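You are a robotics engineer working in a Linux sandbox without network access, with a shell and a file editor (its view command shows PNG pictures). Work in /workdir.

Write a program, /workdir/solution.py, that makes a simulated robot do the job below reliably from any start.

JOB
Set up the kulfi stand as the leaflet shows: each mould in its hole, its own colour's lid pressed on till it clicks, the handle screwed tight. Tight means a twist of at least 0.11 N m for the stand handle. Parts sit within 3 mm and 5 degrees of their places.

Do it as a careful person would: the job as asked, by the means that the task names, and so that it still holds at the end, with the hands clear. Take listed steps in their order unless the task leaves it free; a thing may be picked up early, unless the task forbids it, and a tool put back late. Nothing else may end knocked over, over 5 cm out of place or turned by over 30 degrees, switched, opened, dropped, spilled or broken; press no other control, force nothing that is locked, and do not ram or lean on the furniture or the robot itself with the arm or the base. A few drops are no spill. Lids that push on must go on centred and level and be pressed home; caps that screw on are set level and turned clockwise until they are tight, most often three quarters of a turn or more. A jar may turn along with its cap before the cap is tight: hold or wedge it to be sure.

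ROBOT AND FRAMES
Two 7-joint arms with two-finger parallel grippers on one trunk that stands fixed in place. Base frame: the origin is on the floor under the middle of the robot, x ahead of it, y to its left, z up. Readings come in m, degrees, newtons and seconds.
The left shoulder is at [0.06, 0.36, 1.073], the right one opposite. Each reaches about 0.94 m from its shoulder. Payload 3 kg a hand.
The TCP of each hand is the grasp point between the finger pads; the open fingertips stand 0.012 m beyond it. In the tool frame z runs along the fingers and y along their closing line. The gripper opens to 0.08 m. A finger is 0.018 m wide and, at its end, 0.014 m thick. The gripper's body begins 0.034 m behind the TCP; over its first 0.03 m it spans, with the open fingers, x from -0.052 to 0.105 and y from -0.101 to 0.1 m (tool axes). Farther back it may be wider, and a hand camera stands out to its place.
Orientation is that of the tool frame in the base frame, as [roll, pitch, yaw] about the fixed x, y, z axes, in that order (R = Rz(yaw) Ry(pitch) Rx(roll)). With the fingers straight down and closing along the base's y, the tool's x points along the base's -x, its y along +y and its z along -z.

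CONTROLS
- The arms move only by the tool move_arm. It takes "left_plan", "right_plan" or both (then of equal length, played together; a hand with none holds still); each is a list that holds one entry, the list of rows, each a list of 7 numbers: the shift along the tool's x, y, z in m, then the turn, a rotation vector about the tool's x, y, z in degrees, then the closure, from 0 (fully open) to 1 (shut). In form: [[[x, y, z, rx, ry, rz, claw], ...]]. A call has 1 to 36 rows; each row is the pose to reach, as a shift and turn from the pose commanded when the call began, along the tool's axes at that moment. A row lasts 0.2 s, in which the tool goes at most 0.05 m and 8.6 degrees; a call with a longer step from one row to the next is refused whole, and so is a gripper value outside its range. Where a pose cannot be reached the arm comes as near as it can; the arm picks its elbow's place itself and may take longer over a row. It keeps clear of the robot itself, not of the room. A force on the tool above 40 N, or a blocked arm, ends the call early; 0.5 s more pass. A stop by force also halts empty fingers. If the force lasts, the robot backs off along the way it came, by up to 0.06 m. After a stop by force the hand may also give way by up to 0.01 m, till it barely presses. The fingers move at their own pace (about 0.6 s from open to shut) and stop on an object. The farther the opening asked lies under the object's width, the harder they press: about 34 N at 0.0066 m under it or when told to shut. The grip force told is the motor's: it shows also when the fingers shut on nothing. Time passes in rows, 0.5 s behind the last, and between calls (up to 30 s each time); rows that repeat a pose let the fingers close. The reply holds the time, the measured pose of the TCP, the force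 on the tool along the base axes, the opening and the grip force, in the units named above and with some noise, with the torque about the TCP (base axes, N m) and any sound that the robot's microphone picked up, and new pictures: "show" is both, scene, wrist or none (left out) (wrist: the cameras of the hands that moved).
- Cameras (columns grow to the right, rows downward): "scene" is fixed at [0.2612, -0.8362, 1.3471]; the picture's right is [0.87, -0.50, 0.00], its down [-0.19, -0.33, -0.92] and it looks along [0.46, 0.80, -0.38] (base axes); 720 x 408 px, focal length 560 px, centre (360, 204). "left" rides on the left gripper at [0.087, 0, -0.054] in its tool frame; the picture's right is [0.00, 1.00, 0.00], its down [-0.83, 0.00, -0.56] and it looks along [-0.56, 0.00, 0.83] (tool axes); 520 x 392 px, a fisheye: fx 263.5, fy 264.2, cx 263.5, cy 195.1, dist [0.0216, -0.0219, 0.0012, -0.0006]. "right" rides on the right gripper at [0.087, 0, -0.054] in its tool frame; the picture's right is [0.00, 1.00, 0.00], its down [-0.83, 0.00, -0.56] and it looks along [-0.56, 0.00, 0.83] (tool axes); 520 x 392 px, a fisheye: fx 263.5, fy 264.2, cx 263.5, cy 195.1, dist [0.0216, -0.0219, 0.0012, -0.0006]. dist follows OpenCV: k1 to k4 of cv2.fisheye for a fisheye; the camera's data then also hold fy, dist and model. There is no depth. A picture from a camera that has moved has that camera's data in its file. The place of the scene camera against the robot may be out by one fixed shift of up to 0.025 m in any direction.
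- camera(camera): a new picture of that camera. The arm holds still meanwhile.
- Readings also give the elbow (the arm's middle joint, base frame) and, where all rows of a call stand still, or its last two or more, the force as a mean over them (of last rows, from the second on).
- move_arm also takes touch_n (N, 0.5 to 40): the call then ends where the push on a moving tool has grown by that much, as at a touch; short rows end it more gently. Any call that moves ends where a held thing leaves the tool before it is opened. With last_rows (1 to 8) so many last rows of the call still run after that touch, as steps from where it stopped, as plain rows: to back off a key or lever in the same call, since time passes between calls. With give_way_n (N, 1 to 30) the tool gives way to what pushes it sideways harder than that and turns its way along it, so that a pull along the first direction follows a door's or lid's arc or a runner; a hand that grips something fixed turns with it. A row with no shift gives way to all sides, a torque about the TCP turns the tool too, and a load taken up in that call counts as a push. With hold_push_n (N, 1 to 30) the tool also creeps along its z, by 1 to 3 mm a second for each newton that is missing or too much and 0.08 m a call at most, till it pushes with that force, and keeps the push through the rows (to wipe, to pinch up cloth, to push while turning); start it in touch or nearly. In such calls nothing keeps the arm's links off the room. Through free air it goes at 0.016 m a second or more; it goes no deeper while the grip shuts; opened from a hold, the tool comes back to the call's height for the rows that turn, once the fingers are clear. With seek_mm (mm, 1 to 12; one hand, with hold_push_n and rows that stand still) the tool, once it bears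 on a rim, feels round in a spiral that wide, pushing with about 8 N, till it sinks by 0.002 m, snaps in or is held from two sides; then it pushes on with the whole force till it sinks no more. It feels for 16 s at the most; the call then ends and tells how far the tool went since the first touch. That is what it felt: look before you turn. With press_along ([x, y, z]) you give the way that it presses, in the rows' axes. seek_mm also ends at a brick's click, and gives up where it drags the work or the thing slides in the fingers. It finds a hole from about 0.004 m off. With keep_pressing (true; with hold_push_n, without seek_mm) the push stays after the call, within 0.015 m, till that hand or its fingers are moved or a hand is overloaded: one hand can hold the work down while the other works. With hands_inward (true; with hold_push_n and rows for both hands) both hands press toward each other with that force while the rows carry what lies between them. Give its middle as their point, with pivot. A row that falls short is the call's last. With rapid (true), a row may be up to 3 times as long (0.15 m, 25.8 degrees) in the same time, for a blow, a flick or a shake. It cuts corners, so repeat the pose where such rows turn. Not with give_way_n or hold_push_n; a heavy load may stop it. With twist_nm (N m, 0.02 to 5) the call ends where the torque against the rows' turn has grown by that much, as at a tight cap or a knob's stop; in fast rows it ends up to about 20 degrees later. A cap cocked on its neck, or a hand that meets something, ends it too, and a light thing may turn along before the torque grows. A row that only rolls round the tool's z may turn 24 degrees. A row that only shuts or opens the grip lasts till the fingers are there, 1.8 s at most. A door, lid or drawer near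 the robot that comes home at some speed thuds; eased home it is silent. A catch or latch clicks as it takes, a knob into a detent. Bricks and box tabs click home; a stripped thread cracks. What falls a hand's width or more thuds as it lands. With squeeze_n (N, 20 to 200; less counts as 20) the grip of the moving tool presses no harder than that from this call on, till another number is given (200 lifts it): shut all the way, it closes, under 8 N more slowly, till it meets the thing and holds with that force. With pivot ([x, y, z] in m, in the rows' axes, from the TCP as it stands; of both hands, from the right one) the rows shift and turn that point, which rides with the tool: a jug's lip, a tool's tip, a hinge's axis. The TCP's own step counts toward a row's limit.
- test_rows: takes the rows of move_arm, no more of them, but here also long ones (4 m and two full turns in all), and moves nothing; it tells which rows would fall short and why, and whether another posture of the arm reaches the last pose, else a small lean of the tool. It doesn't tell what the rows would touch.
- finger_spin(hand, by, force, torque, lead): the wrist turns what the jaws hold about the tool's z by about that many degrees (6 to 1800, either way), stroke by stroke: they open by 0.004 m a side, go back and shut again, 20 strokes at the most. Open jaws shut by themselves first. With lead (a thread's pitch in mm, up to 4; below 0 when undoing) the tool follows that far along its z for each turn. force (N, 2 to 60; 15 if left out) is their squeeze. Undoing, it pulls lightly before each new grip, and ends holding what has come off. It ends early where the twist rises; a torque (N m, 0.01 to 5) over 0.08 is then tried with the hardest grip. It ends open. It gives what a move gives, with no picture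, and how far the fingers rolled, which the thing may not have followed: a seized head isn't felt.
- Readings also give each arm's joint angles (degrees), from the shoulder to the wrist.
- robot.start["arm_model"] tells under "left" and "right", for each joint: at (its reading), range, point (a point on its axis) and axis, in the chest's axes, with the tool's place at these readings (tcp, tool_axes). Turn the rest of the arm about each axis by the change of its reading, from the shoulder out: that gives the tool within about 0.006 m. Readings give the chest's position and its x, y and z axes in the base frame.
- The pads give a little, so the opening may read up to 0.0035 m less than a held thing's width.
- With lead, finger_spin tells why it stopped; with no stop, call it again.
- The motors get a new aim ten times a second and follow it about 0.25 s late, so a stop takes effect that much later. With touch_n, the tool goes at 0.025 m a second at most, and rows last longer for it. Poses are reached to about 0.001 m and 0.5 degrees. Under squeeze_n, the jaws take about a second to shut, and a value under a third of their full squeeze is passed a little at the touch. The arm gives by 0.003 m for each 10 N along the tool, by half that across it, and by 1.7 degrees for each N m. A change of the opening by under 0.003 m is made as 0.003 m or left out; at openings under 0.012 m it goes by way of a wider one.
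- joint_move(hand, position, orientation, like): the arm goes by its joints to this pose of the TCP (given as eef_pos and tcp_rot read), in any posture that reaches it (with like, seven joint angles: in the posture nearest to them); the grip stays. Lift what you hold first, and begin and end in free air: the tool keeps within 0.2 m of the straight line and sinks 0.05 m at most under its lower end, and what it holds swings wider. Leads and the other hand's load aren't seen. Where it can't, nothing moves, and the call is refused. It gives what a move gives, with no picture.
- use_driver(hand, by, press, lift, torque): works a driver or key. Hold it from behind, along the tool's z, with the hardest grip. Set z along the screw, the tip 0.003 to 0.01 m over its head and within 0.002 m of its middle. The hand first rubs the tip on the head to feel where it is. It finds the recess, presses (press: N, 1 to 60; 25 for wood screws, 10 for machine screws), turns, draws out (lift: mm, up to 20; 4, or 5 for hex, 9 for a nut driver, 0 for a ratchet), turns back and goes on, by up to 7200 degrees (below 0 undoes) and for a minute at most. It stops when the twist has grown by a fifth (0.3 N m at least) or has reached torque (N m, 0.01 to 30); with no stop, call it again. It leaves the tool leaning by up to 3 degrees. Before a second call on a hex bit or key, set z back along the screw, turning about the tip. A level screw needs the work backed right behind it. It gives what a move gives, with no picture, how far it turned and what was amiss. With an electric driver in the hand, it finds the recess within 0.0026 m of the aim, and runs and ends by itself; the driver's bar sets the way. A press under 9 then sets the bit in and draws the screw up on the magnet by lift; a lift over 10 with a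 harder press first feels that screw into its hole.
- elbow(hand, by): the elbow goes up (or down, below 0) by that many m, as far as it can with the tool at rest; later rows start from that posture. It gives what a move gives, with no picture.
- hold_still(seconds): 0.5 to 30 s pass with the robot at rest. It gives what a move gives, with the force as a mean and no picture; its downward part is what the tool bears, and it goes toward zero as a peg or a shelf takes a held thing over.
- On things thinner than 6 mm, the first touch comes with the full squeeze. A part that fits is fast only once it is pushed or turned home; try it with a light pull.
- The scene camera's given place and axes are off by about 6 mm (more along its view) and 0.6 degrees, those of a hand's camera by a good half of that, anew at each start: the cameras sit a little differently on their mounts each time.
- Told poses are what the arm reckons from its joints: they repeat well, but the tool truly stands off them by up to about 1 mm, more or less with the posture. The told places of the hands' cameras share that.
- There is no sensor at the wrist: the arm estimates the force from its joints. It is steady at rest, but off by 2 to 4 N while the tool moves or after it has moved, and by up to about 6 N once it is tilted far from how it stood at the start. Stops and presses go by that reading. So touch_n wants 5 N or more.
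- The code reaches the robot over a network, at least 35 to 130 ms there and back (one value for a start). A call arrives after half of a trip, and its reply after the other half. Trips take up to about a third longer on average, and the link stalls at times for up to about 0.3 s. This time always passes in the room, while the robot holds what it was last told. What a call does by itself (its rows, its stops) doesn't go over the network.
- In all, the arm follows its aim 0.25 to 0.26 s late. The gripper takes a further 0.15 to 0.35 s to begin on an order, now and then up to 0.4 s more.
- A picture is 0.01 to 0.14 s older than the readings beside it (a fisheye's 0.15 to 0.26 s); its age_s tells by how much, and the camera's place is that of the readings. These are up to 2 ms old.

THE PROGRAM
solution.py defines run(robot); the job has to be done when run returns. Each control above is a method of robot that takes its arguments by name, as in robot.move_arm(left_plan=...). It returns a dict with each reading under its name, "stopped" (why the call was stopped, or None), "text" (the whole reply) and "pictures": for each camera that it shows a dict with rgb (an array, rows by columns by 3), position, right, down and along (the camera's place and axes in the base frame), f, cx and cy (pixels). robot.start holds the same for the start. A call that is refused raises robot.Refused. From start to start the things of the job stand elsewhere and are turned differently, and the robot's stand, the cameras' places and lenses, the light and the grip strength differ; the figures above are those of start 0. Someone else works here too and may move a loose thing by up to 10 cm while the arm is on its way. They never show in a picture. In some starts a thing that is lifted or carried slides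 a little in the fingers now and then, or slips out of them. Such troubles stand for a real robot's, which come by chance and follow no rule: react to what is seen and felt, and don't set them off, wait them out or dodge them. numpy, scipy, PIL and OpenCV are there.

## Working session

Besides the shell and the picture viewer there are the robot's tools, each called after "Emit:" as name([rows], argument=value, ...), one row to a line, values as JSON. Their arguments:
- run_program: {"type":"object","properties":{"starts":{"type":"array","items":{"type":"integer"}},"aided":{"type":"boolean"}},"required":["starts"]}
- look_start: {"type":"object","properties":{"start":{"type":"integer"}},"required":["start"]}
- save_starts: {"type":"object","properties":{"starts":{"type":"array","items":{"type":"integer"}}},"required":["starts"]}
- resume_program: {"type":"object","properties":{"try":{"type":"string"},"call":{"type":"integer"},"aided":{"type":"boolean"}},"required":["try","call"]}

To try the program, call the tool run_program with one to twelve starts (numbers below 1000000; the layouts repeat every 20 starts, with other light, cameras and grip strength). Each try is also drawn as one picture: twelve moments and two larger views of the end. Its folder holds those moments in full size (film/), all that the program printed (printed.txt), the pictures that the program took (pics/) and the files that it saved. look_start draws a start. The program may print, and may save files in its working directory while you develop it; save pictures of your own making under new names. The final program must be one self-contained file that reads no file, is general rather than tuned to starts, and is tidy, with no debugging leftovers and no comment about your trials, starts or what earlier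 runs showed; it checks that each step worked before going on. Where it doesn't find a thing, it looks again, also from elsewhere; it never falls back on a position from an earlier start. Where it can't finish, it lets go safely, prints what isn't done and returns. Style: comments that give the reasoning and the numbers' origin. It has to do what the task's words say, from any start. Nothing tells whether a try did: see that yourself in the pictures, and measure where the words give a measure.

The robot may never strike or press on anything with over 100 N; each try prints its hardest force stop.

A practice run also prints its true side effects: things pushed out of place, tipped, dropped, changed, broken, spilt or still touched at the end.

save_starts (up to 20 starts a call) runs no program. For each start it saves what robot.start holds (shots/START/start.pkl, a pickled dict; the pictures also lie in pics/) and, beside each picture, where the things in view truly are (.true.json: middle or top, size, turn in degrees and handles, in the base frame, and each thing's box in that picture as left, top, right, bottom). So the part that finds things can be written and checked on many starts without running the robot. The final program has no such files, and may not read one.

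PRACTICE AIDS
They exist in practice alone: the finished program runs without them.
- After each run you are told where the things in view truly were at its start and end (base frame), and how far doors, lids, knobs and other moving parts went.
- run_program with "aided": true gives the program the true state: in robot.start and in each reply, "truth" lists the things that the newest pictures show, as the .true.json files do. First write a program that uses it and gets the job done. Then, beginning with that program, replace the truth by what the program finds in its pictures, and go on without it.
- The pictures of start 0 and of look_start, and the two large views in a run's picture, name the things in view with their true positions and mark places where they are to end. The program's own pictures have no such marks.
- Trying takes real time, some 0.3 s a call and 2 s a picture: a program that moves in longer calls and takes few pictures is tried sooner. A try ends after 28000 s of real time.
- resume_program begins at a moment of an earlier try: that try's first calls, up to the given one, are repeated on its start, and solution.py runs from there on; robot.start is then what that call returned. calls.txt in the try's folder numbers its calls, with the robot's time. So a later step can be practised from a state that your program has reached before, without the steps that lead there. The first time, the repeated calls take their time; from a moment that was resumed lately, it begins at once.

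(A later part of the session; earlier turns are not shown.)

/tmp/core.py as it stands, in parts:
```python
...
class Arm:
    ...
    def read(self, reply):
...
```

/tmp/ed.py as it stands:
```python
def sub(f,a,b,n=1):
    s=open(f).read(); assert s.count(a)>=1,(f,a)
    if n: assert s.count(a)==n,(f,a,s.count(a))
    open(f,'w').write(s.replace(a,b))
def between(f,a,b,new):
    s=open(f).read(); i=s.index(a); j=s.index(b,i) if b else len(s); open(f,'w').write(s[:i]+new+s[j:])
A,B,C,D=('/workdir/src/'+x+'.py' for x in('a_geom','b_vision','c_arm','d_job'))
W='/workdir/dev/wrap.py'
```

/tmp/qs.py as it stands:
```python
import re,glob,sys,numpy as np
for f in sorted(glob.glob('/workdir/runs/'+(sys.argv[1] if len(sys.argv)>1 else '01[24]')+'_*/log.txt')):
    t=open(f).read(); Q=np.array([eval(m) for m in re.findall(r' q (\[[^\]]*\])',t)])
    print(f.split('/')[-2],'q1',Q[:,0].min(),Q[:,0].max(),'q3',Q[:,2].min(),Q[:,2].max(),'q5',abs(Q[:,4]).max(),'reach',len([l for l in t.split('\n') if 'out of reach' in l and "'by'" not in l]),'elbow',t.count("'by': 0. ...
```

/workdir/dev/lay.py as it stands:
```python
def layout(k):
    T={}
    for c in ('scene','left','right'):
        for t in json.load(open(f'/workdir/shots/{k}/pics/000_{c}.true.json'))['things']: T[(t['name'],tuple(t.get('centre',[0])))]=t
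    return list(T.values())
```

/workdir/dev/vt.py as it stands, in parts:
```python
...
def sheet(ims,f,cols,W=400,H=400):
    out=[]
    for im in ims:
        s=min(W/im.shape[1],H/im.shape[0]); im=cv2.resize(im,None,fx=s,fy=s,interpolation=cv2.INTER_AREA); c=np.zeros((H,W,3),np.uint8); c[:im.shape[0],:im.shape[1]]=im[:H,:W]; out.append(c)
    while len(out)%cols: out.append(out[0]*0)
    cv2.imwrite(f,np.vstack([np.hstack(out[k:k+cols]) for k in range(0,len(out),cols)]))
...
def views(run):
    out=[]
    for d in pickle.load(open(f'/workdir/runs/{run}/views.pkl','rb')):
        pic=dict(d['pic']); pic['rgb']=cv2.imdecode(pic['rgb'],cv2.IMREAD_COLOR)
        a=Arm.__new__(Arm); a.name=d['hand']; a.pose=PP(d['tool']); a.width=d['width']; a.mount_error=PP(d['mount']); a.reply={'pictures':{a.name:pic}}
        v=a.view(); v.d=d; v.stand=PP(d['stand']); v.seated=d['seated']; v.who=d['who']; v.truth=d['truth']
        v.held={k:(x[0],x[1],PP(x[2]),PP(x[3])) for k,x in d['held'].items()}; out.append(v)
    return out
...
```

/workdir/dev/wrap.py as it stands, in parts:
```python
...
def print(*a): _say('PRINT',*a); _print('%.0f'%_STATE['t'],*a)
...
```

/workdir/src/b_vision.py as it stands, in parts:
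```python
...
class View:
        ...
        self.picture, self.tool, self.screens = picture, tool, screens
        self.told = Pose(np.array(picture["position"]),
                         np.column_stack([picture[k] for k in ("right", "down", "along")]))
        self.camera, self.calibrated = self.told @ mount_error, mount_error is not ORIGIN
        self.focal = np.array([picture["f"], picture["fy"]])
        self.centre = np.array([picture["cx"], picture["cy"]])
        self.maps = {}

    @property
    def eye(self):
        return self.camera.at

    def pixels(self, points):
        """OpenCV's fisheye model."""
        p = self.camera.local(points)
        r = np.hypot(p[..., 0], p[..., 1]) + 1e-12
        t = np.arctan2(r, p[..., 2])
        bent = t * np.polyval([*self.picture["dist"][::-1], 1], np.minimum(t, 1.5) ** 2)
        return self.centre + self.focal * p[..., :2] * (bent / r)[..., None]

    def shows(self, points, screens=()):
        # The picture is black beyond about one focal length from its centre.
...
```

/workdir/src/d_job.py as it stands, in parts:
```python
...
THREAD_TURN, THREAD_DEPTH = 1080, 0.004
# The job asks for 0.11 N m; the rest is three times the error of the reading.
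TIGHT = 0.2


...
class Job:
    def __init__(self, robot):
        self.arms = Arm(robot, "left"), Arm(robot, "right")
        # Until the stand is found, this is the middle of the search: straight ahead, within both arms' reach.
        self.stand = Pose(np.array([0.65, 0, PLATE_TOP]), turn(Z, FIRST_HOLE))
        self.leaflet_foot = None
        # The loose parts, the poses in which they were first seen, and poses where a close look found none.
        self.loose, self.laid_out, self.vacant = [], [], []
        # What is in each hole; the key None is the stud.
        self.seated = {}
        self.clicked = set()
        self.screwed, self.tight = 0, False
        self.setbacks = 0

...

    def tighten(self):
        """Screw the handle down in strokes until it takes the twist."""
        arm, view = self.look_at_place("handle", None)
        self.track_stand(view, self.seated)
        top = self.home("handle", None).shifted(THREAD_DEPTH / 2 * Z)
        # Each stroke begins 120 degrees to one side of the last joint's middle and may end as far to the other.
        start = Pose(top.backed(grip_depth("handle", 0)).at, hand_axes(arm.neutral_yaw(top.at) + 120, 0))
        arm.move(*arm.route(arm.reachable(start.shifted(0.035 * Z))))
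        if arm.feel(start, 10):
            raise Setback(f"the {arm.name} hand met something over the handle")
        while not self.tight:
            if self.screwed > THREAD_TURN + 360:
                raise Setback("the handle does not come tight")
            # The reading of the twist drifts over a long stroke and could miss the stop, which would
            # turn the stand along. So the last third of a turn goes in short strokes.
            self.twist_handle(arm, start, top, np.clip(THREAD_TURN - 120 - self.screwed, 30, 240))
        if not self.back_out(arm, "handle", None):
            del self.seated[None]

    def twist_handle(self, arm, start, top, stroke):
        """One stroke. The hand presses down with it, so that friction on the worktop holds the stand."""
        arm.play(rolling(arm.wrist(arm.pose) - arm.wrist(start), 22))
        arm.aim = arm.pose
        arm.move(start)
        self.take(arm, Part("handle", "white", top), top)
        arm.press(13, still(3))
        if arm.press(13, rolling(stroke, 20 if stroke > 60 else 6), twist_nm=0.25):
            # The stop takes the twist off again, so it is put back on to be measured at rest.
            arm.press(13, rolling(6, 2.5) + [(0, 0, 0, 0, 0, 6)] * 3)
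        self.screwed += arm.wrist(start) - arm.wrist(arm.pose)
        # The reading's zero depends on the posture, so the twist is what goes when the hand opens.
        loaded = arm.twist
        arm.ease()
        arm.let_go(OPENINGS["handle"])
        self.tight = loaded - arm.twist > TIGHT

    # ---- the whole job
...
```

```bash
cd /workdir && grep -E 'STAND|CAL' runs/016_start316/log.txt | awk '{print $1,$5,$7,$NF}' | tr '\n' ';'; echo; grep -E 'tighten' runs/016_start316/log.txt | cut -c1-250 | sed 's/tighten\///; s/q \[.*//' | tail -50
```

```text
13.4 [-1.2, -3.1] 0.02];24.2 [-2.1, 0.2] 0.02];69.2 0.84 0.4 27.3;79.0 0.87 3.4 27.7;114.7 0.85 0.8 27.3;124.2 0.85 2.0 26.5;160.3 0.86 1.0 26.6;171.6 0.86 3.0 25.4;206.2 0.79 1.3 25.4;215.7 0.89 0.6 25.0;251.9 0.86 0.2 25.0;261.6 0.86 1.4 24.8;300.6 0.88 0.5 24.8;310.4 0.88 2.8 26.0;331.0 0.89 1.2 26.6;341.1 0.91 1.0 26.3;356.1 0.83 0.8 26.2;366.3 0.92 0.6 26.4;380.4 0.88 0.7 26.2;390.9 0.92 0.2 26.4;406.4 0.84 1.8 26.0;416.1 0.85 0.8 26.1;432.5 0.69 1.1 25.8;442.6 0.80 1.1 26.4;457.9 0.81 1.3 26.1;468.4 0.83 0.5 26.1;484.0 0.90 0.8 26.3;490.4 0.93 1.7 26.1;491.6 0.93 0.0 26.1;601.2 0.88 20.4 9.1;
 528.7 #238     r twist_handle 2 {'squeeze_n': 200} [694.8, -138.2, 1010.1] [-179.8, 0.2, 3.7] w 0.0309 F [1.2, -0.8, 1.1] T 0.06 
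 529.9 #239     r twist_handle 3 {'hold_push_n': 13} [694.9, -138.2, 1010.0] [-179.8, 0.2, 3.7] w 0.0309 F [-1.7, -1.8, 12.9] T 0.06 
 534.7 #240     r twist_handle 13 {'hold_push_n': 13, 'twist_nm': 0.25} [695.7, -138.0, 1009.4] [179.9, 0.0, 123.9] w 0.0309 F [3.6, 0.7, 12.3] T 0.15 
 535.4 #241     r twist_handle 1  [695.4, -138.1, 1009.4] [179.9, 0.0, 124.0] w 0.0309 F [4.5, 1.3, 5.4] T 0.17 
 537.2 #242     r twist_handle 2  [695.3, -138.1, 1009.4] [180.0, 0.0, 124.0] w 0.0499 F [1.4, 0.0, 0.9] T 0.14 
 540.0 #243     r twist_handle 11  [694.6, -138.2, 1006.5] [-180.0, 0.1, 4.4] w 0.0499 F [3.0, -0.4, 2.8] T 0.25 
 540.7 #244     r twist_handle 1  [695.1, -137.2, 1009.3] [-180.0, 0.1, 3.9] w 0.0499 F [2.6, -0.5, 2.1] T 0.07 
 542.6 #245     r twist_handle 2 {'squeeze_n': 200} [694.8, -137.8, 1010.1] [-179.6, -0.1, 3.8] w 0.0309 F [3.3, -1.4, 3.2] T 0.03 
 543.8 #246     r twist_handle 3 {'hold_push_n': 13} [694.8, -137.8, 1010.0] [-179.6, -0.1, 3.8] w 0.0309 F [0.9, -2.0, 13.2] T 0.03 
 549.2 #247     r twist_handle 12 {'hold_push_n': 13, 'twist_nm': 0.25} [695.2, -137.8, 1008.9] [179.9, 0.2, 124.3] w 0.0309 F [1.5, -0.8, 14.3] T 0.18 
 550.0 #248     r twist_handle 1  [695.2, -137.8, 1008.9] [179.9, 0.2, 124.3] w 0.0309 F [2.9, -0.8, 7.7] T 0.18 
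 551.7 #249     r twist_handle 2  [695.2, -137.8, 1008.9] [179.9, 0.2, 124.3] w 0.0499 F [1.5, -0.2, 2.4] T 0.18 
 554.5 #250     r twist_handle 11  [694.4, -137.3, 1006.2] [-179.9, -0.1, 4.9] w 0.0499 F [1.0, -1.0, 1.9] T 0.19 
 555.2 #251     r twist_handle 1  [695.4, -137.7, 1010.1] [-179.9, -0.1, 4.1] w 0.0499 F [1.2, -0.3, 1.0] T 0.07 
 556.6 #252     r twist_handle 2 {'squeeze_n': 200} [695.2, -137.5, 1010.5] [-179.8, -0.1, 4.1] w 0.0309 F [1.2, -0.2, 1.0] T 0.12 
 557.8 #253     r twist_handle 3 {'hold_push_n': 13} [695.3, -137.4, 1010.4] [-179.9, -0.2, 4.1] w 0.0309 F [-1.6, -1.6, 13.0] T 0.11 
 559.5 #254     r twist_handle 6 {'hold_push_n': 13, 'twist_nm': 0.25} [695.4, -137.3, 1010.3] [-179.9, -0.2, -25.9] w 0.0309 F [-1.2, -2.4, 12.1] T 0.07 
 560.3 #255     r twist_handle 1  [695.4, -137.3, 1010.4] [-179.9, -0.2, -25.9] w 0.0309 F [0.4, -1.7, 5.5] T 0.08 
 562.1 #256     r twist_handle 2  [695.4, -137.3, 1010.4] [-179.8, -0.2, -25.9] w 0.0499 F [1.7, -1.3, 0.5] T 0.08 
 563.0 #257     r twist_handle 2  [695.5, -137.6, 1007.0] [-179.9, -0.1, 4.5] w 0.0499 F [1.6, -0.6, 1.9] T 0.2 
 563.8 #258     r twist_handle 1  [694.2, -137.8, 1010.4] [-179.9, -0.1, 4.1] w 0.0499 F [2.5, -0.8, 0.7] T 0.11 
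 565.7 #259     r twist_handle 2 {'squeeze_n': 200} [694.1, -137.6, 1010.5] [-179.9, -0.1, 4.1] w 0.0309 F [2.4, -0.8, 0.8] T 0.12 
 566.8 #260     r twist_handle 3 {'hold_push_n': 13} [694.2, -137.5, 1010.4] [-179.9, -0.1, 4.1] w 0.0309 F [-0.3, -2.1, 12.7] T 0.11 
 568.6 #261     r twist_handle 6 {'hold_push_n': 13, 'twist_nm': 0.25} [694.6, -137.2, 1010.2] [-179.8, -0.1, -26.2] w 0.0309 F [2.3, 0.7, 12.7] T 0.09 
 569.4 #262     r twist_handle 1  [694.7, -137.2, 1010.2] [-179.8, -0.1, -26.2] w 0.0309 F [3.7, 1.4, 6.0] T 0.08 
 571.1 #263     r twist_handle 2  [694.6, -137.1, 1010.3] [-179.8, -0.1, -26.2] w 0.0499 F [3.4, 0.2, 1.5] T 0.09 
 572.1 #264     r twist_handle 2  [694.1, -137.3, 1007.7] [-179.9, -0.3, 4.6] w 0.0499 F [1.8, -1.0, 0.9] T 0.29 
 572.9 #265     r twist_handle 1  [695.4, -137.8, 1009.5] [-180.0, 0.5, 4.3] w 0.0499 F [2.0, -1.1, 0.1] T 0.19 
 574.4 #266     r twist_handle 2 {'squeeze_n': 200} [695.4, -137.6, 1009.5] [179.9, 0.5, 4.3] w 0.0309 F [2.1, -0.5, -0.1] T 0.2 
 575.6 #267     r twist_handle 3 {'hold_push_n': 13} [695.5, -137.6, 1009.5] [179.9, 0.4, 4.3] w 0.0309 F [-1.1, -2.3, 13.2] T 0.2 
 577.4 #268     r twist_handle 6 {'hold_push_n': 13, 'twist_nm': 0.25} [695.5, -137.4, 1009.4] [179.9, 0.3, -25.7] w 0.0309 F [-1.0, -1.4, 12.3] T 0.15 
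 578.1 #269     r twist_handle 1  [695.5, -137.5, 1009.4] [180.0, 0.2, -25.7] w 0.0309 F [2.1, 1.0, 6.8] T 0.11 
 579.9 #270     r twist_handle 2  [695.5, -137.5, 1009.3] [179.9, 0.3, -25.7] w 0.0499 F [1.4, -0.9, 2.0] T 0.11 
 580.9 #271     r twist_handle 2  [695.0, -138.3, 1006.4] [179.9, 0.2, 4.5] w 0.0499 F [1.9, -1.1, 1.4] T 0.24 
 581.6 #272     r twist_handle 1  [694.5, -136.3, 1010.4] [179.9, 0.2, 4.1] w 0.0499 F [1.8, -2.0, 2.1] T 0.16 
 583.5 #273     r twist_handle 2 {'squeeze_n': 200} [694.7, -137.1, 1010.4] [180.0, 0.2, 4.1] w 0.0309 F [1.2, -3.1, 2.1] T 0.21 
 584.7 #274     r twist_handle 3 {'hold_push_n': 13} [694.8, -137.2, 1010.3] [180.0, 0.2, 4.1] w 0.0309 F [-1.2, -3.7, 12.0] T 0.21 
 586.5 #275     r twist_handle 6 {'hold_push_n': 13, 'twist_nm': 0.25} [694.9, -136.7, 1010.2] [-179.9, 0.1, -25.6] w 0.0309 F [-0.2, -3.3, 11.7] T 0.25 
 587.2 #276     r twist_handle 1  [694.9, -136.6, 1010.2] [-179.9, 0.1, -25.6] w 0.0309 F [1.1, -2.7, 5.0] T 0.22 
 588.9 #277     r twist_handle 2  [694.9, -136.6, 1010.3] [-179.9, 0.0, -25.6] w 0.0499 F [1.9, -1.1, 0.1] T 0.06 
 589.8 #278     r twist_handle 2  [694.3, -137.1, 1006.9] [180.0, -0.1, 4.4] w 0.0499 F [1.1, 0.0, 0.8] T 0.26 
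 590.6 #279     r twist_handle 1  [694.7, -137.7, 1010.1] [180.0, 0.0, 4.0] w 0.0499 F [0.6, 0.2, 0.7] T 0.22 
 592.4 #280     r twist_handle 2 {'squeeze_n': 200} [694.6, -137.3, 1010.2] [-179.8, 0.3, 4.0] w 0.0309 F [0.9, 0.2, 1.6] T 0.23 
 593.6 #281     r twist_handle 3 {'hold_push_n': 13} [694.6, -137.3, 1010.1] [-179.9, 0.3, 4.0] w 0.0309 F [-1.8, -1.1, 13.3] T 0.23 
 595.3 #282     r twist_handle 6 {'hold_push_n': 13, 'twist_nm': 0.25} [696.0, -137.4, 1010.0] [-179.9, -0.1, -9.4] w 0.0309 F [1.4, -2.1, 1.4] T 0.14 
 597.1 #283     r twist_handle 6 {'hold_push_n': 13} [696.9, -136.7, 1010.1] [-179.8, -0.3, -14.7] w 0.0309 F [3.3, -2.0, 14.0] T 0.43 
 597.8 #284     r twist_handle 1  [696.8, -136.8, 1010.1] [-179.8, -0.3, -14.8] w 0.0309 F [4.7, -1.4, 7.4] T 0.36 
 599.6 #285     r twist_handle 2  [696.8, -136.8, 1010.1] [-179.8, -0.3, -14.7] w 0.0499 F [2.1, -1.8, 1.1] T 0.13 
 601.2 #286     r back_out 5  [695.7, -136.7, 1081.3] [-179.8, -0.3, -15.2] w 0.0499 F [1.0, 0.0, 0.4] T 0.01 
 601.2 #286 VIEW 64 right back_out
```

```bash
cd /workdir && cat > /tmp/th.py <<'EOF'
import sys,re,glob,ast
for f in sorted(sum([glob.glob(f'/workdir/runs/{p}_*/log.txt') for p in sys.argv[1:]],[])):
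    L=open(f).read().split('\n'); yaws=[]; cum=0; out=[]; state=None
    rows=[]
    for l in L:
        if 'STAND' in l: yaws.append((len(rows),float(l.split()[-1])))
        if 'twist_handle' in l and 'VIEW' not in l and ' w ' in l:
            m=re.search(r'\] \[([-\d.]+), ([-\d.]+), ([-\d.]+)\] w ([\d.]+) F .* T ([-\d.]+) q \[(.*?)\]',l)
            rows.append((float(m[3]),float(m[4]),float(m[5]),float(m[6].split(',')[-1]),'squeeze' in l,'stopped' in l))
    st=[i for i,r in enumerate(rows) if r[4] and not rows[i-1][4]]
    for i in st:
        j=next((k for k in range(i+1,len(rows)) if rows[k][1]>0.045),None)
        if j is None: break
        d=(rows[i][0]-rows[j][0])%360; d=d-360 if d>350 else d
        cum+=d; out.append('%.0f%s:%.2f'%(cum,'S' if any(r[5] for r in rows[i:j]) else '',rows[j-1][2]-rows[j][2]))
    y0=[y for n,y in yaws if n==0][-1]; y1=yaws[-1][1]
    print(f.split('/')[-2],' '.join(out[-3:]),'| stand %.1f net %.0f'%(y1-y0,cum+y1-y0))
EOF
python3 /tmp/th.py 013 014 016
```

```text
013_start200 1020:0.01 1050:0.00 1082S:0.36 | stand -2.0 net 1080
013_start205  | stand 0.0 net 0
013_start207 1050:0.01 1080:0.16 1089S:0.28 | stand -4.6 net 1085
013_start213  | stand 0.0 net 0
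013_start216 1050:-0.01 1080:0.14 1086S:0.27 | stand -2.4 net 1084
013_start218  | stand 0.0 net 0
014_start300 1020:-0.03 1050:-0.02 1079:0.16 | stand 0.0 net 1079
014_start301 1049:0.02 1078:0.16 1086S:0.37 | stand -4.1 net 1082
014_start302 1049:0.04 1078S:0.14 1086S:0.32 | stand -3.2 net 1083
014_start303 1049:0.00 1069S:0.10 1088S:0.31 | stand -0.5 net 1087
014_start304 1049:0.01 1079:0.15 1088S:0.28 | stand -4.4 net 1083
014_start305 1050:-0.01 1070S:0.12 1088S:0.29 | stand -5.7 net 1082
014_start306 1019:0.00 1053S:-0.04 1082:0.15 | stand 0.5 net 1083
014_start307 1047:-0.02 1077:0.15 1087S:0.17 | stand 1.1 net 1088
014_start308 1018:0.01 1048:0.02 1078:0.17 | stand -0.8 net 1077
014_start309 1049:-0.02 1079:0.14 1087S:0.21 | stand 2.1 net 1089
014_start310 1067S:0.12 1078S:0.17 1092S:0.33 | stand -2.8 net 1090
014_start311 1019:0.00 1048:-0.01 1080S:0.38 | stand -0.6 net 1080
016_start312 1019:0.01 1049:0.00 1078:0.23 | stand 0.0 net 1078
016_start313 1048:0.01 1078:0.15 1085S:0.28 | stand -5.3 net 1080
016_start314 1020:0.00 1049:0.02 1083S:0.25 | stand 0.0 net 1083
016_start315 1066:0.04 1076S:0.14 1084S:0.30 | stand 2.5 net 1086
016_start316 1050:0.00 1079:0.16 1098S:0.23 | stand -17.0 net 1081
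016_start317 1047:0.01 1076:0.16 1086S:0.29 | stand -4.9 net 1082
016_start318 1040:-0.02 1070S:0.16 1083S:0.24 | stand -3.4 net 1080
016_start319 1050:-0.01 1080:0.17 1091S:0.25 | stand -7.3 net 1084
016_start420 1049:0.01 1077S:0.16 1083S:0.31 | stand -4.2 net 1079
016_start421 1049:-0.01 1078:0.12 1090S:0.38 | stand -3.0 net 1087
016_start422 1018:0.01 1048:-0.02 1081S:0.29 | stand -1.0 net 1080
016_start423 1049:0.03 1078S:0.17 1085S:0.33 | stand 0.8 net 1086
```

```bash
cd /workdir && cat dev/vt.py | head -60; grep -n VIEW runs/016_start314/log.txt | sed -n 12,26p
```

```text
import sys,pickle,glob,json,time
for _f in ('a_geom','b_vision'): exec(open(f'/workdir/src/{_f}.py').read())
exec(open('/workdir/dev/lay.py').read())
np.set_printoptions(suppress=True,precision=2,linewidth=200)
def L(f):
    r=pickle.load(open(f,'rb')); return list(r['pictures'].values())[0], r
def stand_true(T):
    t=[t for t in T if t['name']=='kulfi stand'][0]
    return Pose(np.r_[t['centre'][:2],PLATE_TOP],turn(Z,30+wrapped(t['yaw']+90,60)))
def draw(view,sets,sc=3,crop=True):
    im=cv2.resize(view.picture['rgb'][:,:,::-1],None,fx=sc,fy=sc,interpolation=cv2.INTER_CUBIC); allp=[]
    for pts,col in sets:
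        uv=(view.pixels(pts)+0.5)*sc-0.5; allp.append(uv)
        for u,v in uv: cv2.circle(im,(int(round(u*16)),int(round(v*16))),16,col,-1,cv2.LINE_AA,4)
    if crop and allp:
        a=np.vstack(allp); lo=np.maximum(a.min(0)-20*sc,0).astype(int); hi=(a.max(0)+20*sc).astype(int); im=im[lo[1]:hi[1],lo[0]:hi[0]]
    return im[::-1,::-1]
def sheet(ims,f,cols,W=400,H=400):
    out=[]
    for im in ims:
        s=min(W/im.shape[1],H/im.shape[0]); im=cv2.resize(im,None,fx=s,fy=s,interpolation=cv2.INTER_AREA); c=np.zeros((H,W,3),np.uint8); c[:im.shape[0],:im.shape[1]]=im[:H,:W]; out.append(c)
    while len(out)%cols: out.append(out[0]*0)
    cv2.imwrite(f,np.vstack([np.hstack(out[k:k+cols]) for k in range(0,len(out),cols)]))
exec(open('/workdir/src/c_arm.py').read())
exec(open("/workdir/src/d_job.py").read())
def PP(p): return None if p is None else Pose(np.array(p[0]),np.array(p[1]))
def views(run):
    out=[]
    for d in pickle.load(open(f'/workdir/runs/{run}/views.pkl','rb')):
        pic=dict(d['pic']); pic['rgb']=cv2.imdecode(pic['rgb'],cv2.IMREAD_COLOR)
        a=Arm.__new__(Arm); a.name=d['hand']; a.pose=PP(d['tool']); a.width=d['width']; a.mount_error=PP(d['mount']); a.reply={'pictures':{a.name:pic}}
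        v=a.view(); v.d=d; v.stand=PP(d['stand']); v.seated=d['seated']; v.who=d['who']; v.truth=d['truth']
        v.held={k:(x[0],x[1],PP(x[2]),PP(x[3])) for k,x in d['held'].items()}; out.append(v)
    return out
def recal(V,say=False):
    for hand in('left','right'):
        vs=[v for v in V if 'calibrate_camera' in v.who and v.d['hand']==hand][-3:]
        q,e,s=calibrate(vs,vs[0].stand)
        if say: print(hand,'%.2f'%q,e.at*1e3,Rotation.from_matrix(e.axes).as_rotvec(degrees=True),(s.at-stand_true(vs[1].truth).at)*1e3)
        off=s.at-stand_true(vs[1].truth).at; off[2]=0
        for v in V:
            if v.d['hand']==hand: v.camera=v.told@e; v.calibrated=True; v.off=off
    return V
RUNS=['010_start16']+['011_start%d'%k for k in(20,27,32,41,48,65,74,99)]
37:  52.8 #20 VIEW 11 left hand_over
39:  54.0 #21 VIEW 12 right hand_over
48:  68.6 #27 VIEW 13 left seat_mould/line_up
56:  78.3 #32 VIEW 14 left back_out
62:  83.2 #34 VIEW 15 right pick/close_in/measure_loose
75:  98.9 #43 VIEW 16 left look_at_place
80: 103.0 #45 VIEW 17 left survey
82: 105.8 #46 VIEW 18 right survey
87: 114.8 #48 VIEW 19 right pick/close_in/measure_loose
89: 117.9 #49 VIEW 20 right pick/close_in/measure_loose
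97: 132.6 #55 VIEW 21 left hand_over
99: 133.8 #56 VIEW 22 right hand_over
108: 148.8 #62 VIEW 23 left seat_mould/line_up
116: 158.8 #67 VIEW 24 left back_out
121: 162.4 #68 VIEW 25 left pick/close_in/measure_loose
```

```bash
cd /workdir && python3 - <<'EOF'
exec(open('dev/vt.py').read())
V=views('016_start314')
sheet([V[k].picture['rgb'][::-1,::-1,::-1] for k in (15,18,20)],'v/a.png',3,520,392)
EOF
grep -E 'PRINT' runs/016_start315/log.txt; python3 /tmp/qs.py 016 | tail -14
```

```text
 671.1 #332 PRINT The kulfi stand is set up.
016_start312 q1 -54.0 119.0 q3 -85.0 55.0 q5 75.0 reach 0 elbow 1 lower_on 7 seek 0
016_start313 q1 -113.0 160.0 q3 -127.0 127.0 q5 72.0 reach 0 elbow 2 lower_on 7 seek 0
016_start314 q1 -23.0 164.0 q3 -127.0 36.0 q5 78.0 reach 0 elbow 1 lower_on 7 seek 0
016_start315 q1 -31.0 151.0 q3 -122.0 36.0 q5 74.0 reach 0 elbow 1 lower_on 8 seek 0
016_start316 q1 -45.0 150.0 q3 -132.0 76.0 q5 58.0 reach 0 elbow 1 lower_on 7 seek 0
016_start317 q1 -40.0 161.0 q3 -128.0 51.0 q5 76.0 reach 0 elbow 1 lower_on 7 seek 0
016_start318 q1 -129.0 148.0 q3 -132.0 140.0 q5 84.0 reach 0 elbow 2 lower_on 8 seek 0
016_start319 q1 -32.0 161.0 q3 -128.0 44.0 q5 79.0 reach 0 elbow 1 lower_on 7 seek 0
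016_start420 q1 -31.0 59.0 q3 -38.0 58.0 q5 64.0 reach 0 elbow 0 lower_on 7 seek 0
016_start421 q1 -21.0 45.0 q3 -37.0 60.0 q5 66.0 reach 0 elbow 0 lower_on 7 seek 0
016_start422 q1 -49.0 151.0 q3 -123.0 51.0 q5 75.0 reach 0 elbow 1 lower_on 8 seek 0
016_start423 q1 -128.0 156.0 q3 -127.0 141.0 q5 82.0 reach 0 elbow 3 lower_on 7 seek 0
```

View /workdir/v/a.png

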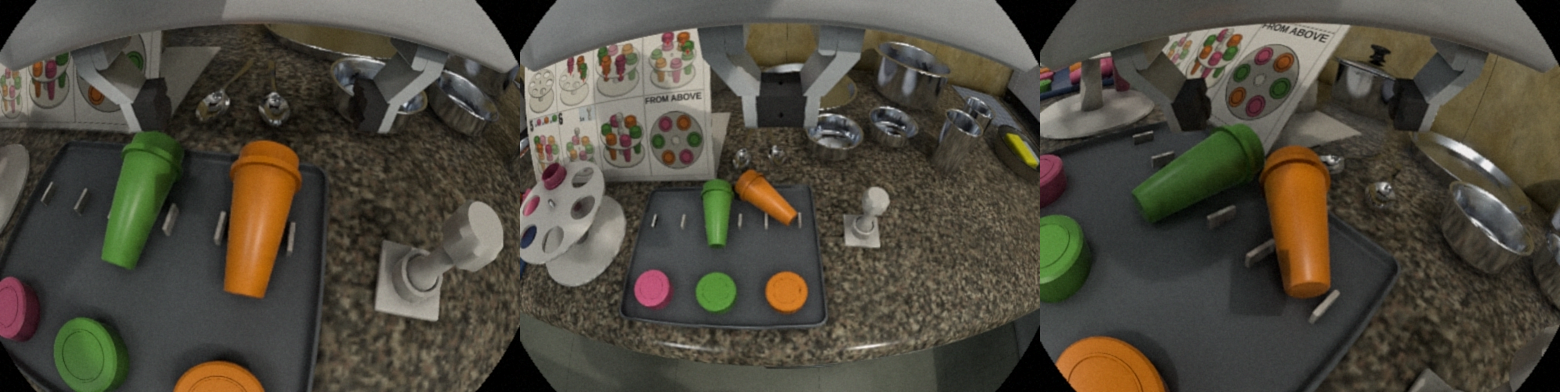

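```bash
cd /workdir && cat > /tmp/e21.py <<'EOF'
import sys; sys.path.insert(0,'/tmp')
from ed import *
sub(D,'''# The job asks for 0.11 N m; the rest is three times the error of the reading.
TIGHT = 0.2
''','''# The job asks for 0.11 N m. A reading of the twist is good to about 0.03 N m, at worst to 0.09 N m.
TIGHT, TWIST_ERROR, WORST_TWIST_ERROR = 0.11, 0.03, 0.09
''')
sub(D,'''        self.screwed, self.tight = 0, False
''','''        # How far the handle has been turned, and the twist that it took at the end of each stroke.
        self.screwed, self.twists = 0, [0, 0]
''')
sub(D,'''    def tighten(self):
''','''    @property
    def tight(self):
        return self.twists[-1] > TIGHT + WORST_TWIST_ERROR or min(self.twists[-2:]) > TIGHT + TWIST_ERROR

    def tighten(self):
''')
sub(D,'''            # The reading of the twist drifts over a long stroke and could miss the stop, which would
            # turn the stand along. So the last third of a turn goes in short strokes.
            self.twist_handle(arm, start, top, np.clip(THREAD_TURN - 120 - self.screwed, 30, 240))
''','''            # The reading of the twist drifts over a long stroke and could miss the thread's end, which would
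            # turn the stand along. So the last third of a turn goes in short strokes, and the 20 degrees
            # over which the twist rises in still shorter ones.
            stroke = np.clip(THREAD_TURN - 120 - self.screwed, 30, 240)
            self.twist_handle(arm, start, top, 10 if self.twists[-1] > WORST_TWIST_ERROR else stroke)
''')
sub(D,'''        self.tight = loaded - arm.twist > TIGHT
''','''        self.twists.append(loaded - arm.twist)
''')
EOF
python3 /tmp/e21.py && grep -n "def tighten" -A42 src/d_job.py && sh dev/build.sh
```

```text
519:    def tighten(self):
520-        """Screw the handle down in strokes until it takes the twist."""
521-        arm, view = self.look_at_place("handle", None)
522-        self.track_stand(view, self.seated)
523-        top = self.home("handle", None).shifted(THREAD_DEPTH / 2 * Z)
524-        # Each stroke begins 120 degrees to one side of the last joint's middle and may end as far to the other.
525-        start = Pose(top.backed(grip_depth("handle", 0)).at, hand_axes(arm.neutral_yaw(top.at) + 120, 0))
526-        arm.move(*arm.route(arm.reachable(start.shifted(0.035 * Z))))
527-        if arm.feel(start, 10):
528-            raise Setback(f"the {arm.name} hand met something over the handle")
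529-        while not self.tight:
530-            if self.screwed > THREAD_TURN + 360:
531-                raise Setback("the handle does not come tight")
532-            # The reading of the twist drifts over a long stroke and could miss the thread's end, which would
533-            # turn the stand along. So the last third of a turn goes in short strokes, and the 20 degrees
534-            # over which the twist rises in still shorter ones.
535-            stroke = np.clip(THREAD_TURN - 120 - self.screwed, 30, 240)
536-            self.twist_handle(arm, start, top, 10 if self.twists[-1] > WORST_TWIST_ERROR else stroke)
537-        if not self.back_out(arm, "handle", None):
538-            del self.seated[None]
539-
540-    def twist_handle(self, arm, start, top, stroke):
541-        """One stroke. The hand presses down with it, so that friction on the worktop holds the stand."""
542-        arm.play(rolling(arm.wrist(arm.pose) - arm.wrist(start), 22))
543-        arm.aim = arm.pose
544-        arm.move(start)
545-        self.take(arm, Part("handle", "white", top), top)
546-        arm.press(13, still(3))
547-        if arm.press(13, rolling(stroke, 20 if stroke > 60 else 6), twist_nm=0.25):
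548-            # The stop takes the twist off again, so it is put back on to be measured at rest.
549-            arm.press(13, rolling(6, 2.5) + [(0, 0, 0, 0, 0, 6)] * 3)
550-        self.screwed += arm.wrist(start) - arm.wrist(arm.pose)
551-        # The reading's zero depends on the posture, so the twist is what goes when the hand opens.
552-        loaded = arm.twist
553-        arm.ease()
554-        arm.let_go(OPENINGS["handle"])
555-        self.twists.append(loaded - arm.twist)
556-
557-    # ---- the whole job
558-
559-    def put_down(self, arm):
560-        """Lower what a hand holds until it touches, where it was taken from or else on that arm's tray."""
561-        over_tray = np.r_[self.stand.at[0], self.rest_pose(arm).at[1], TRAY_FLOOR + 0.08]
1474 solution.py
```

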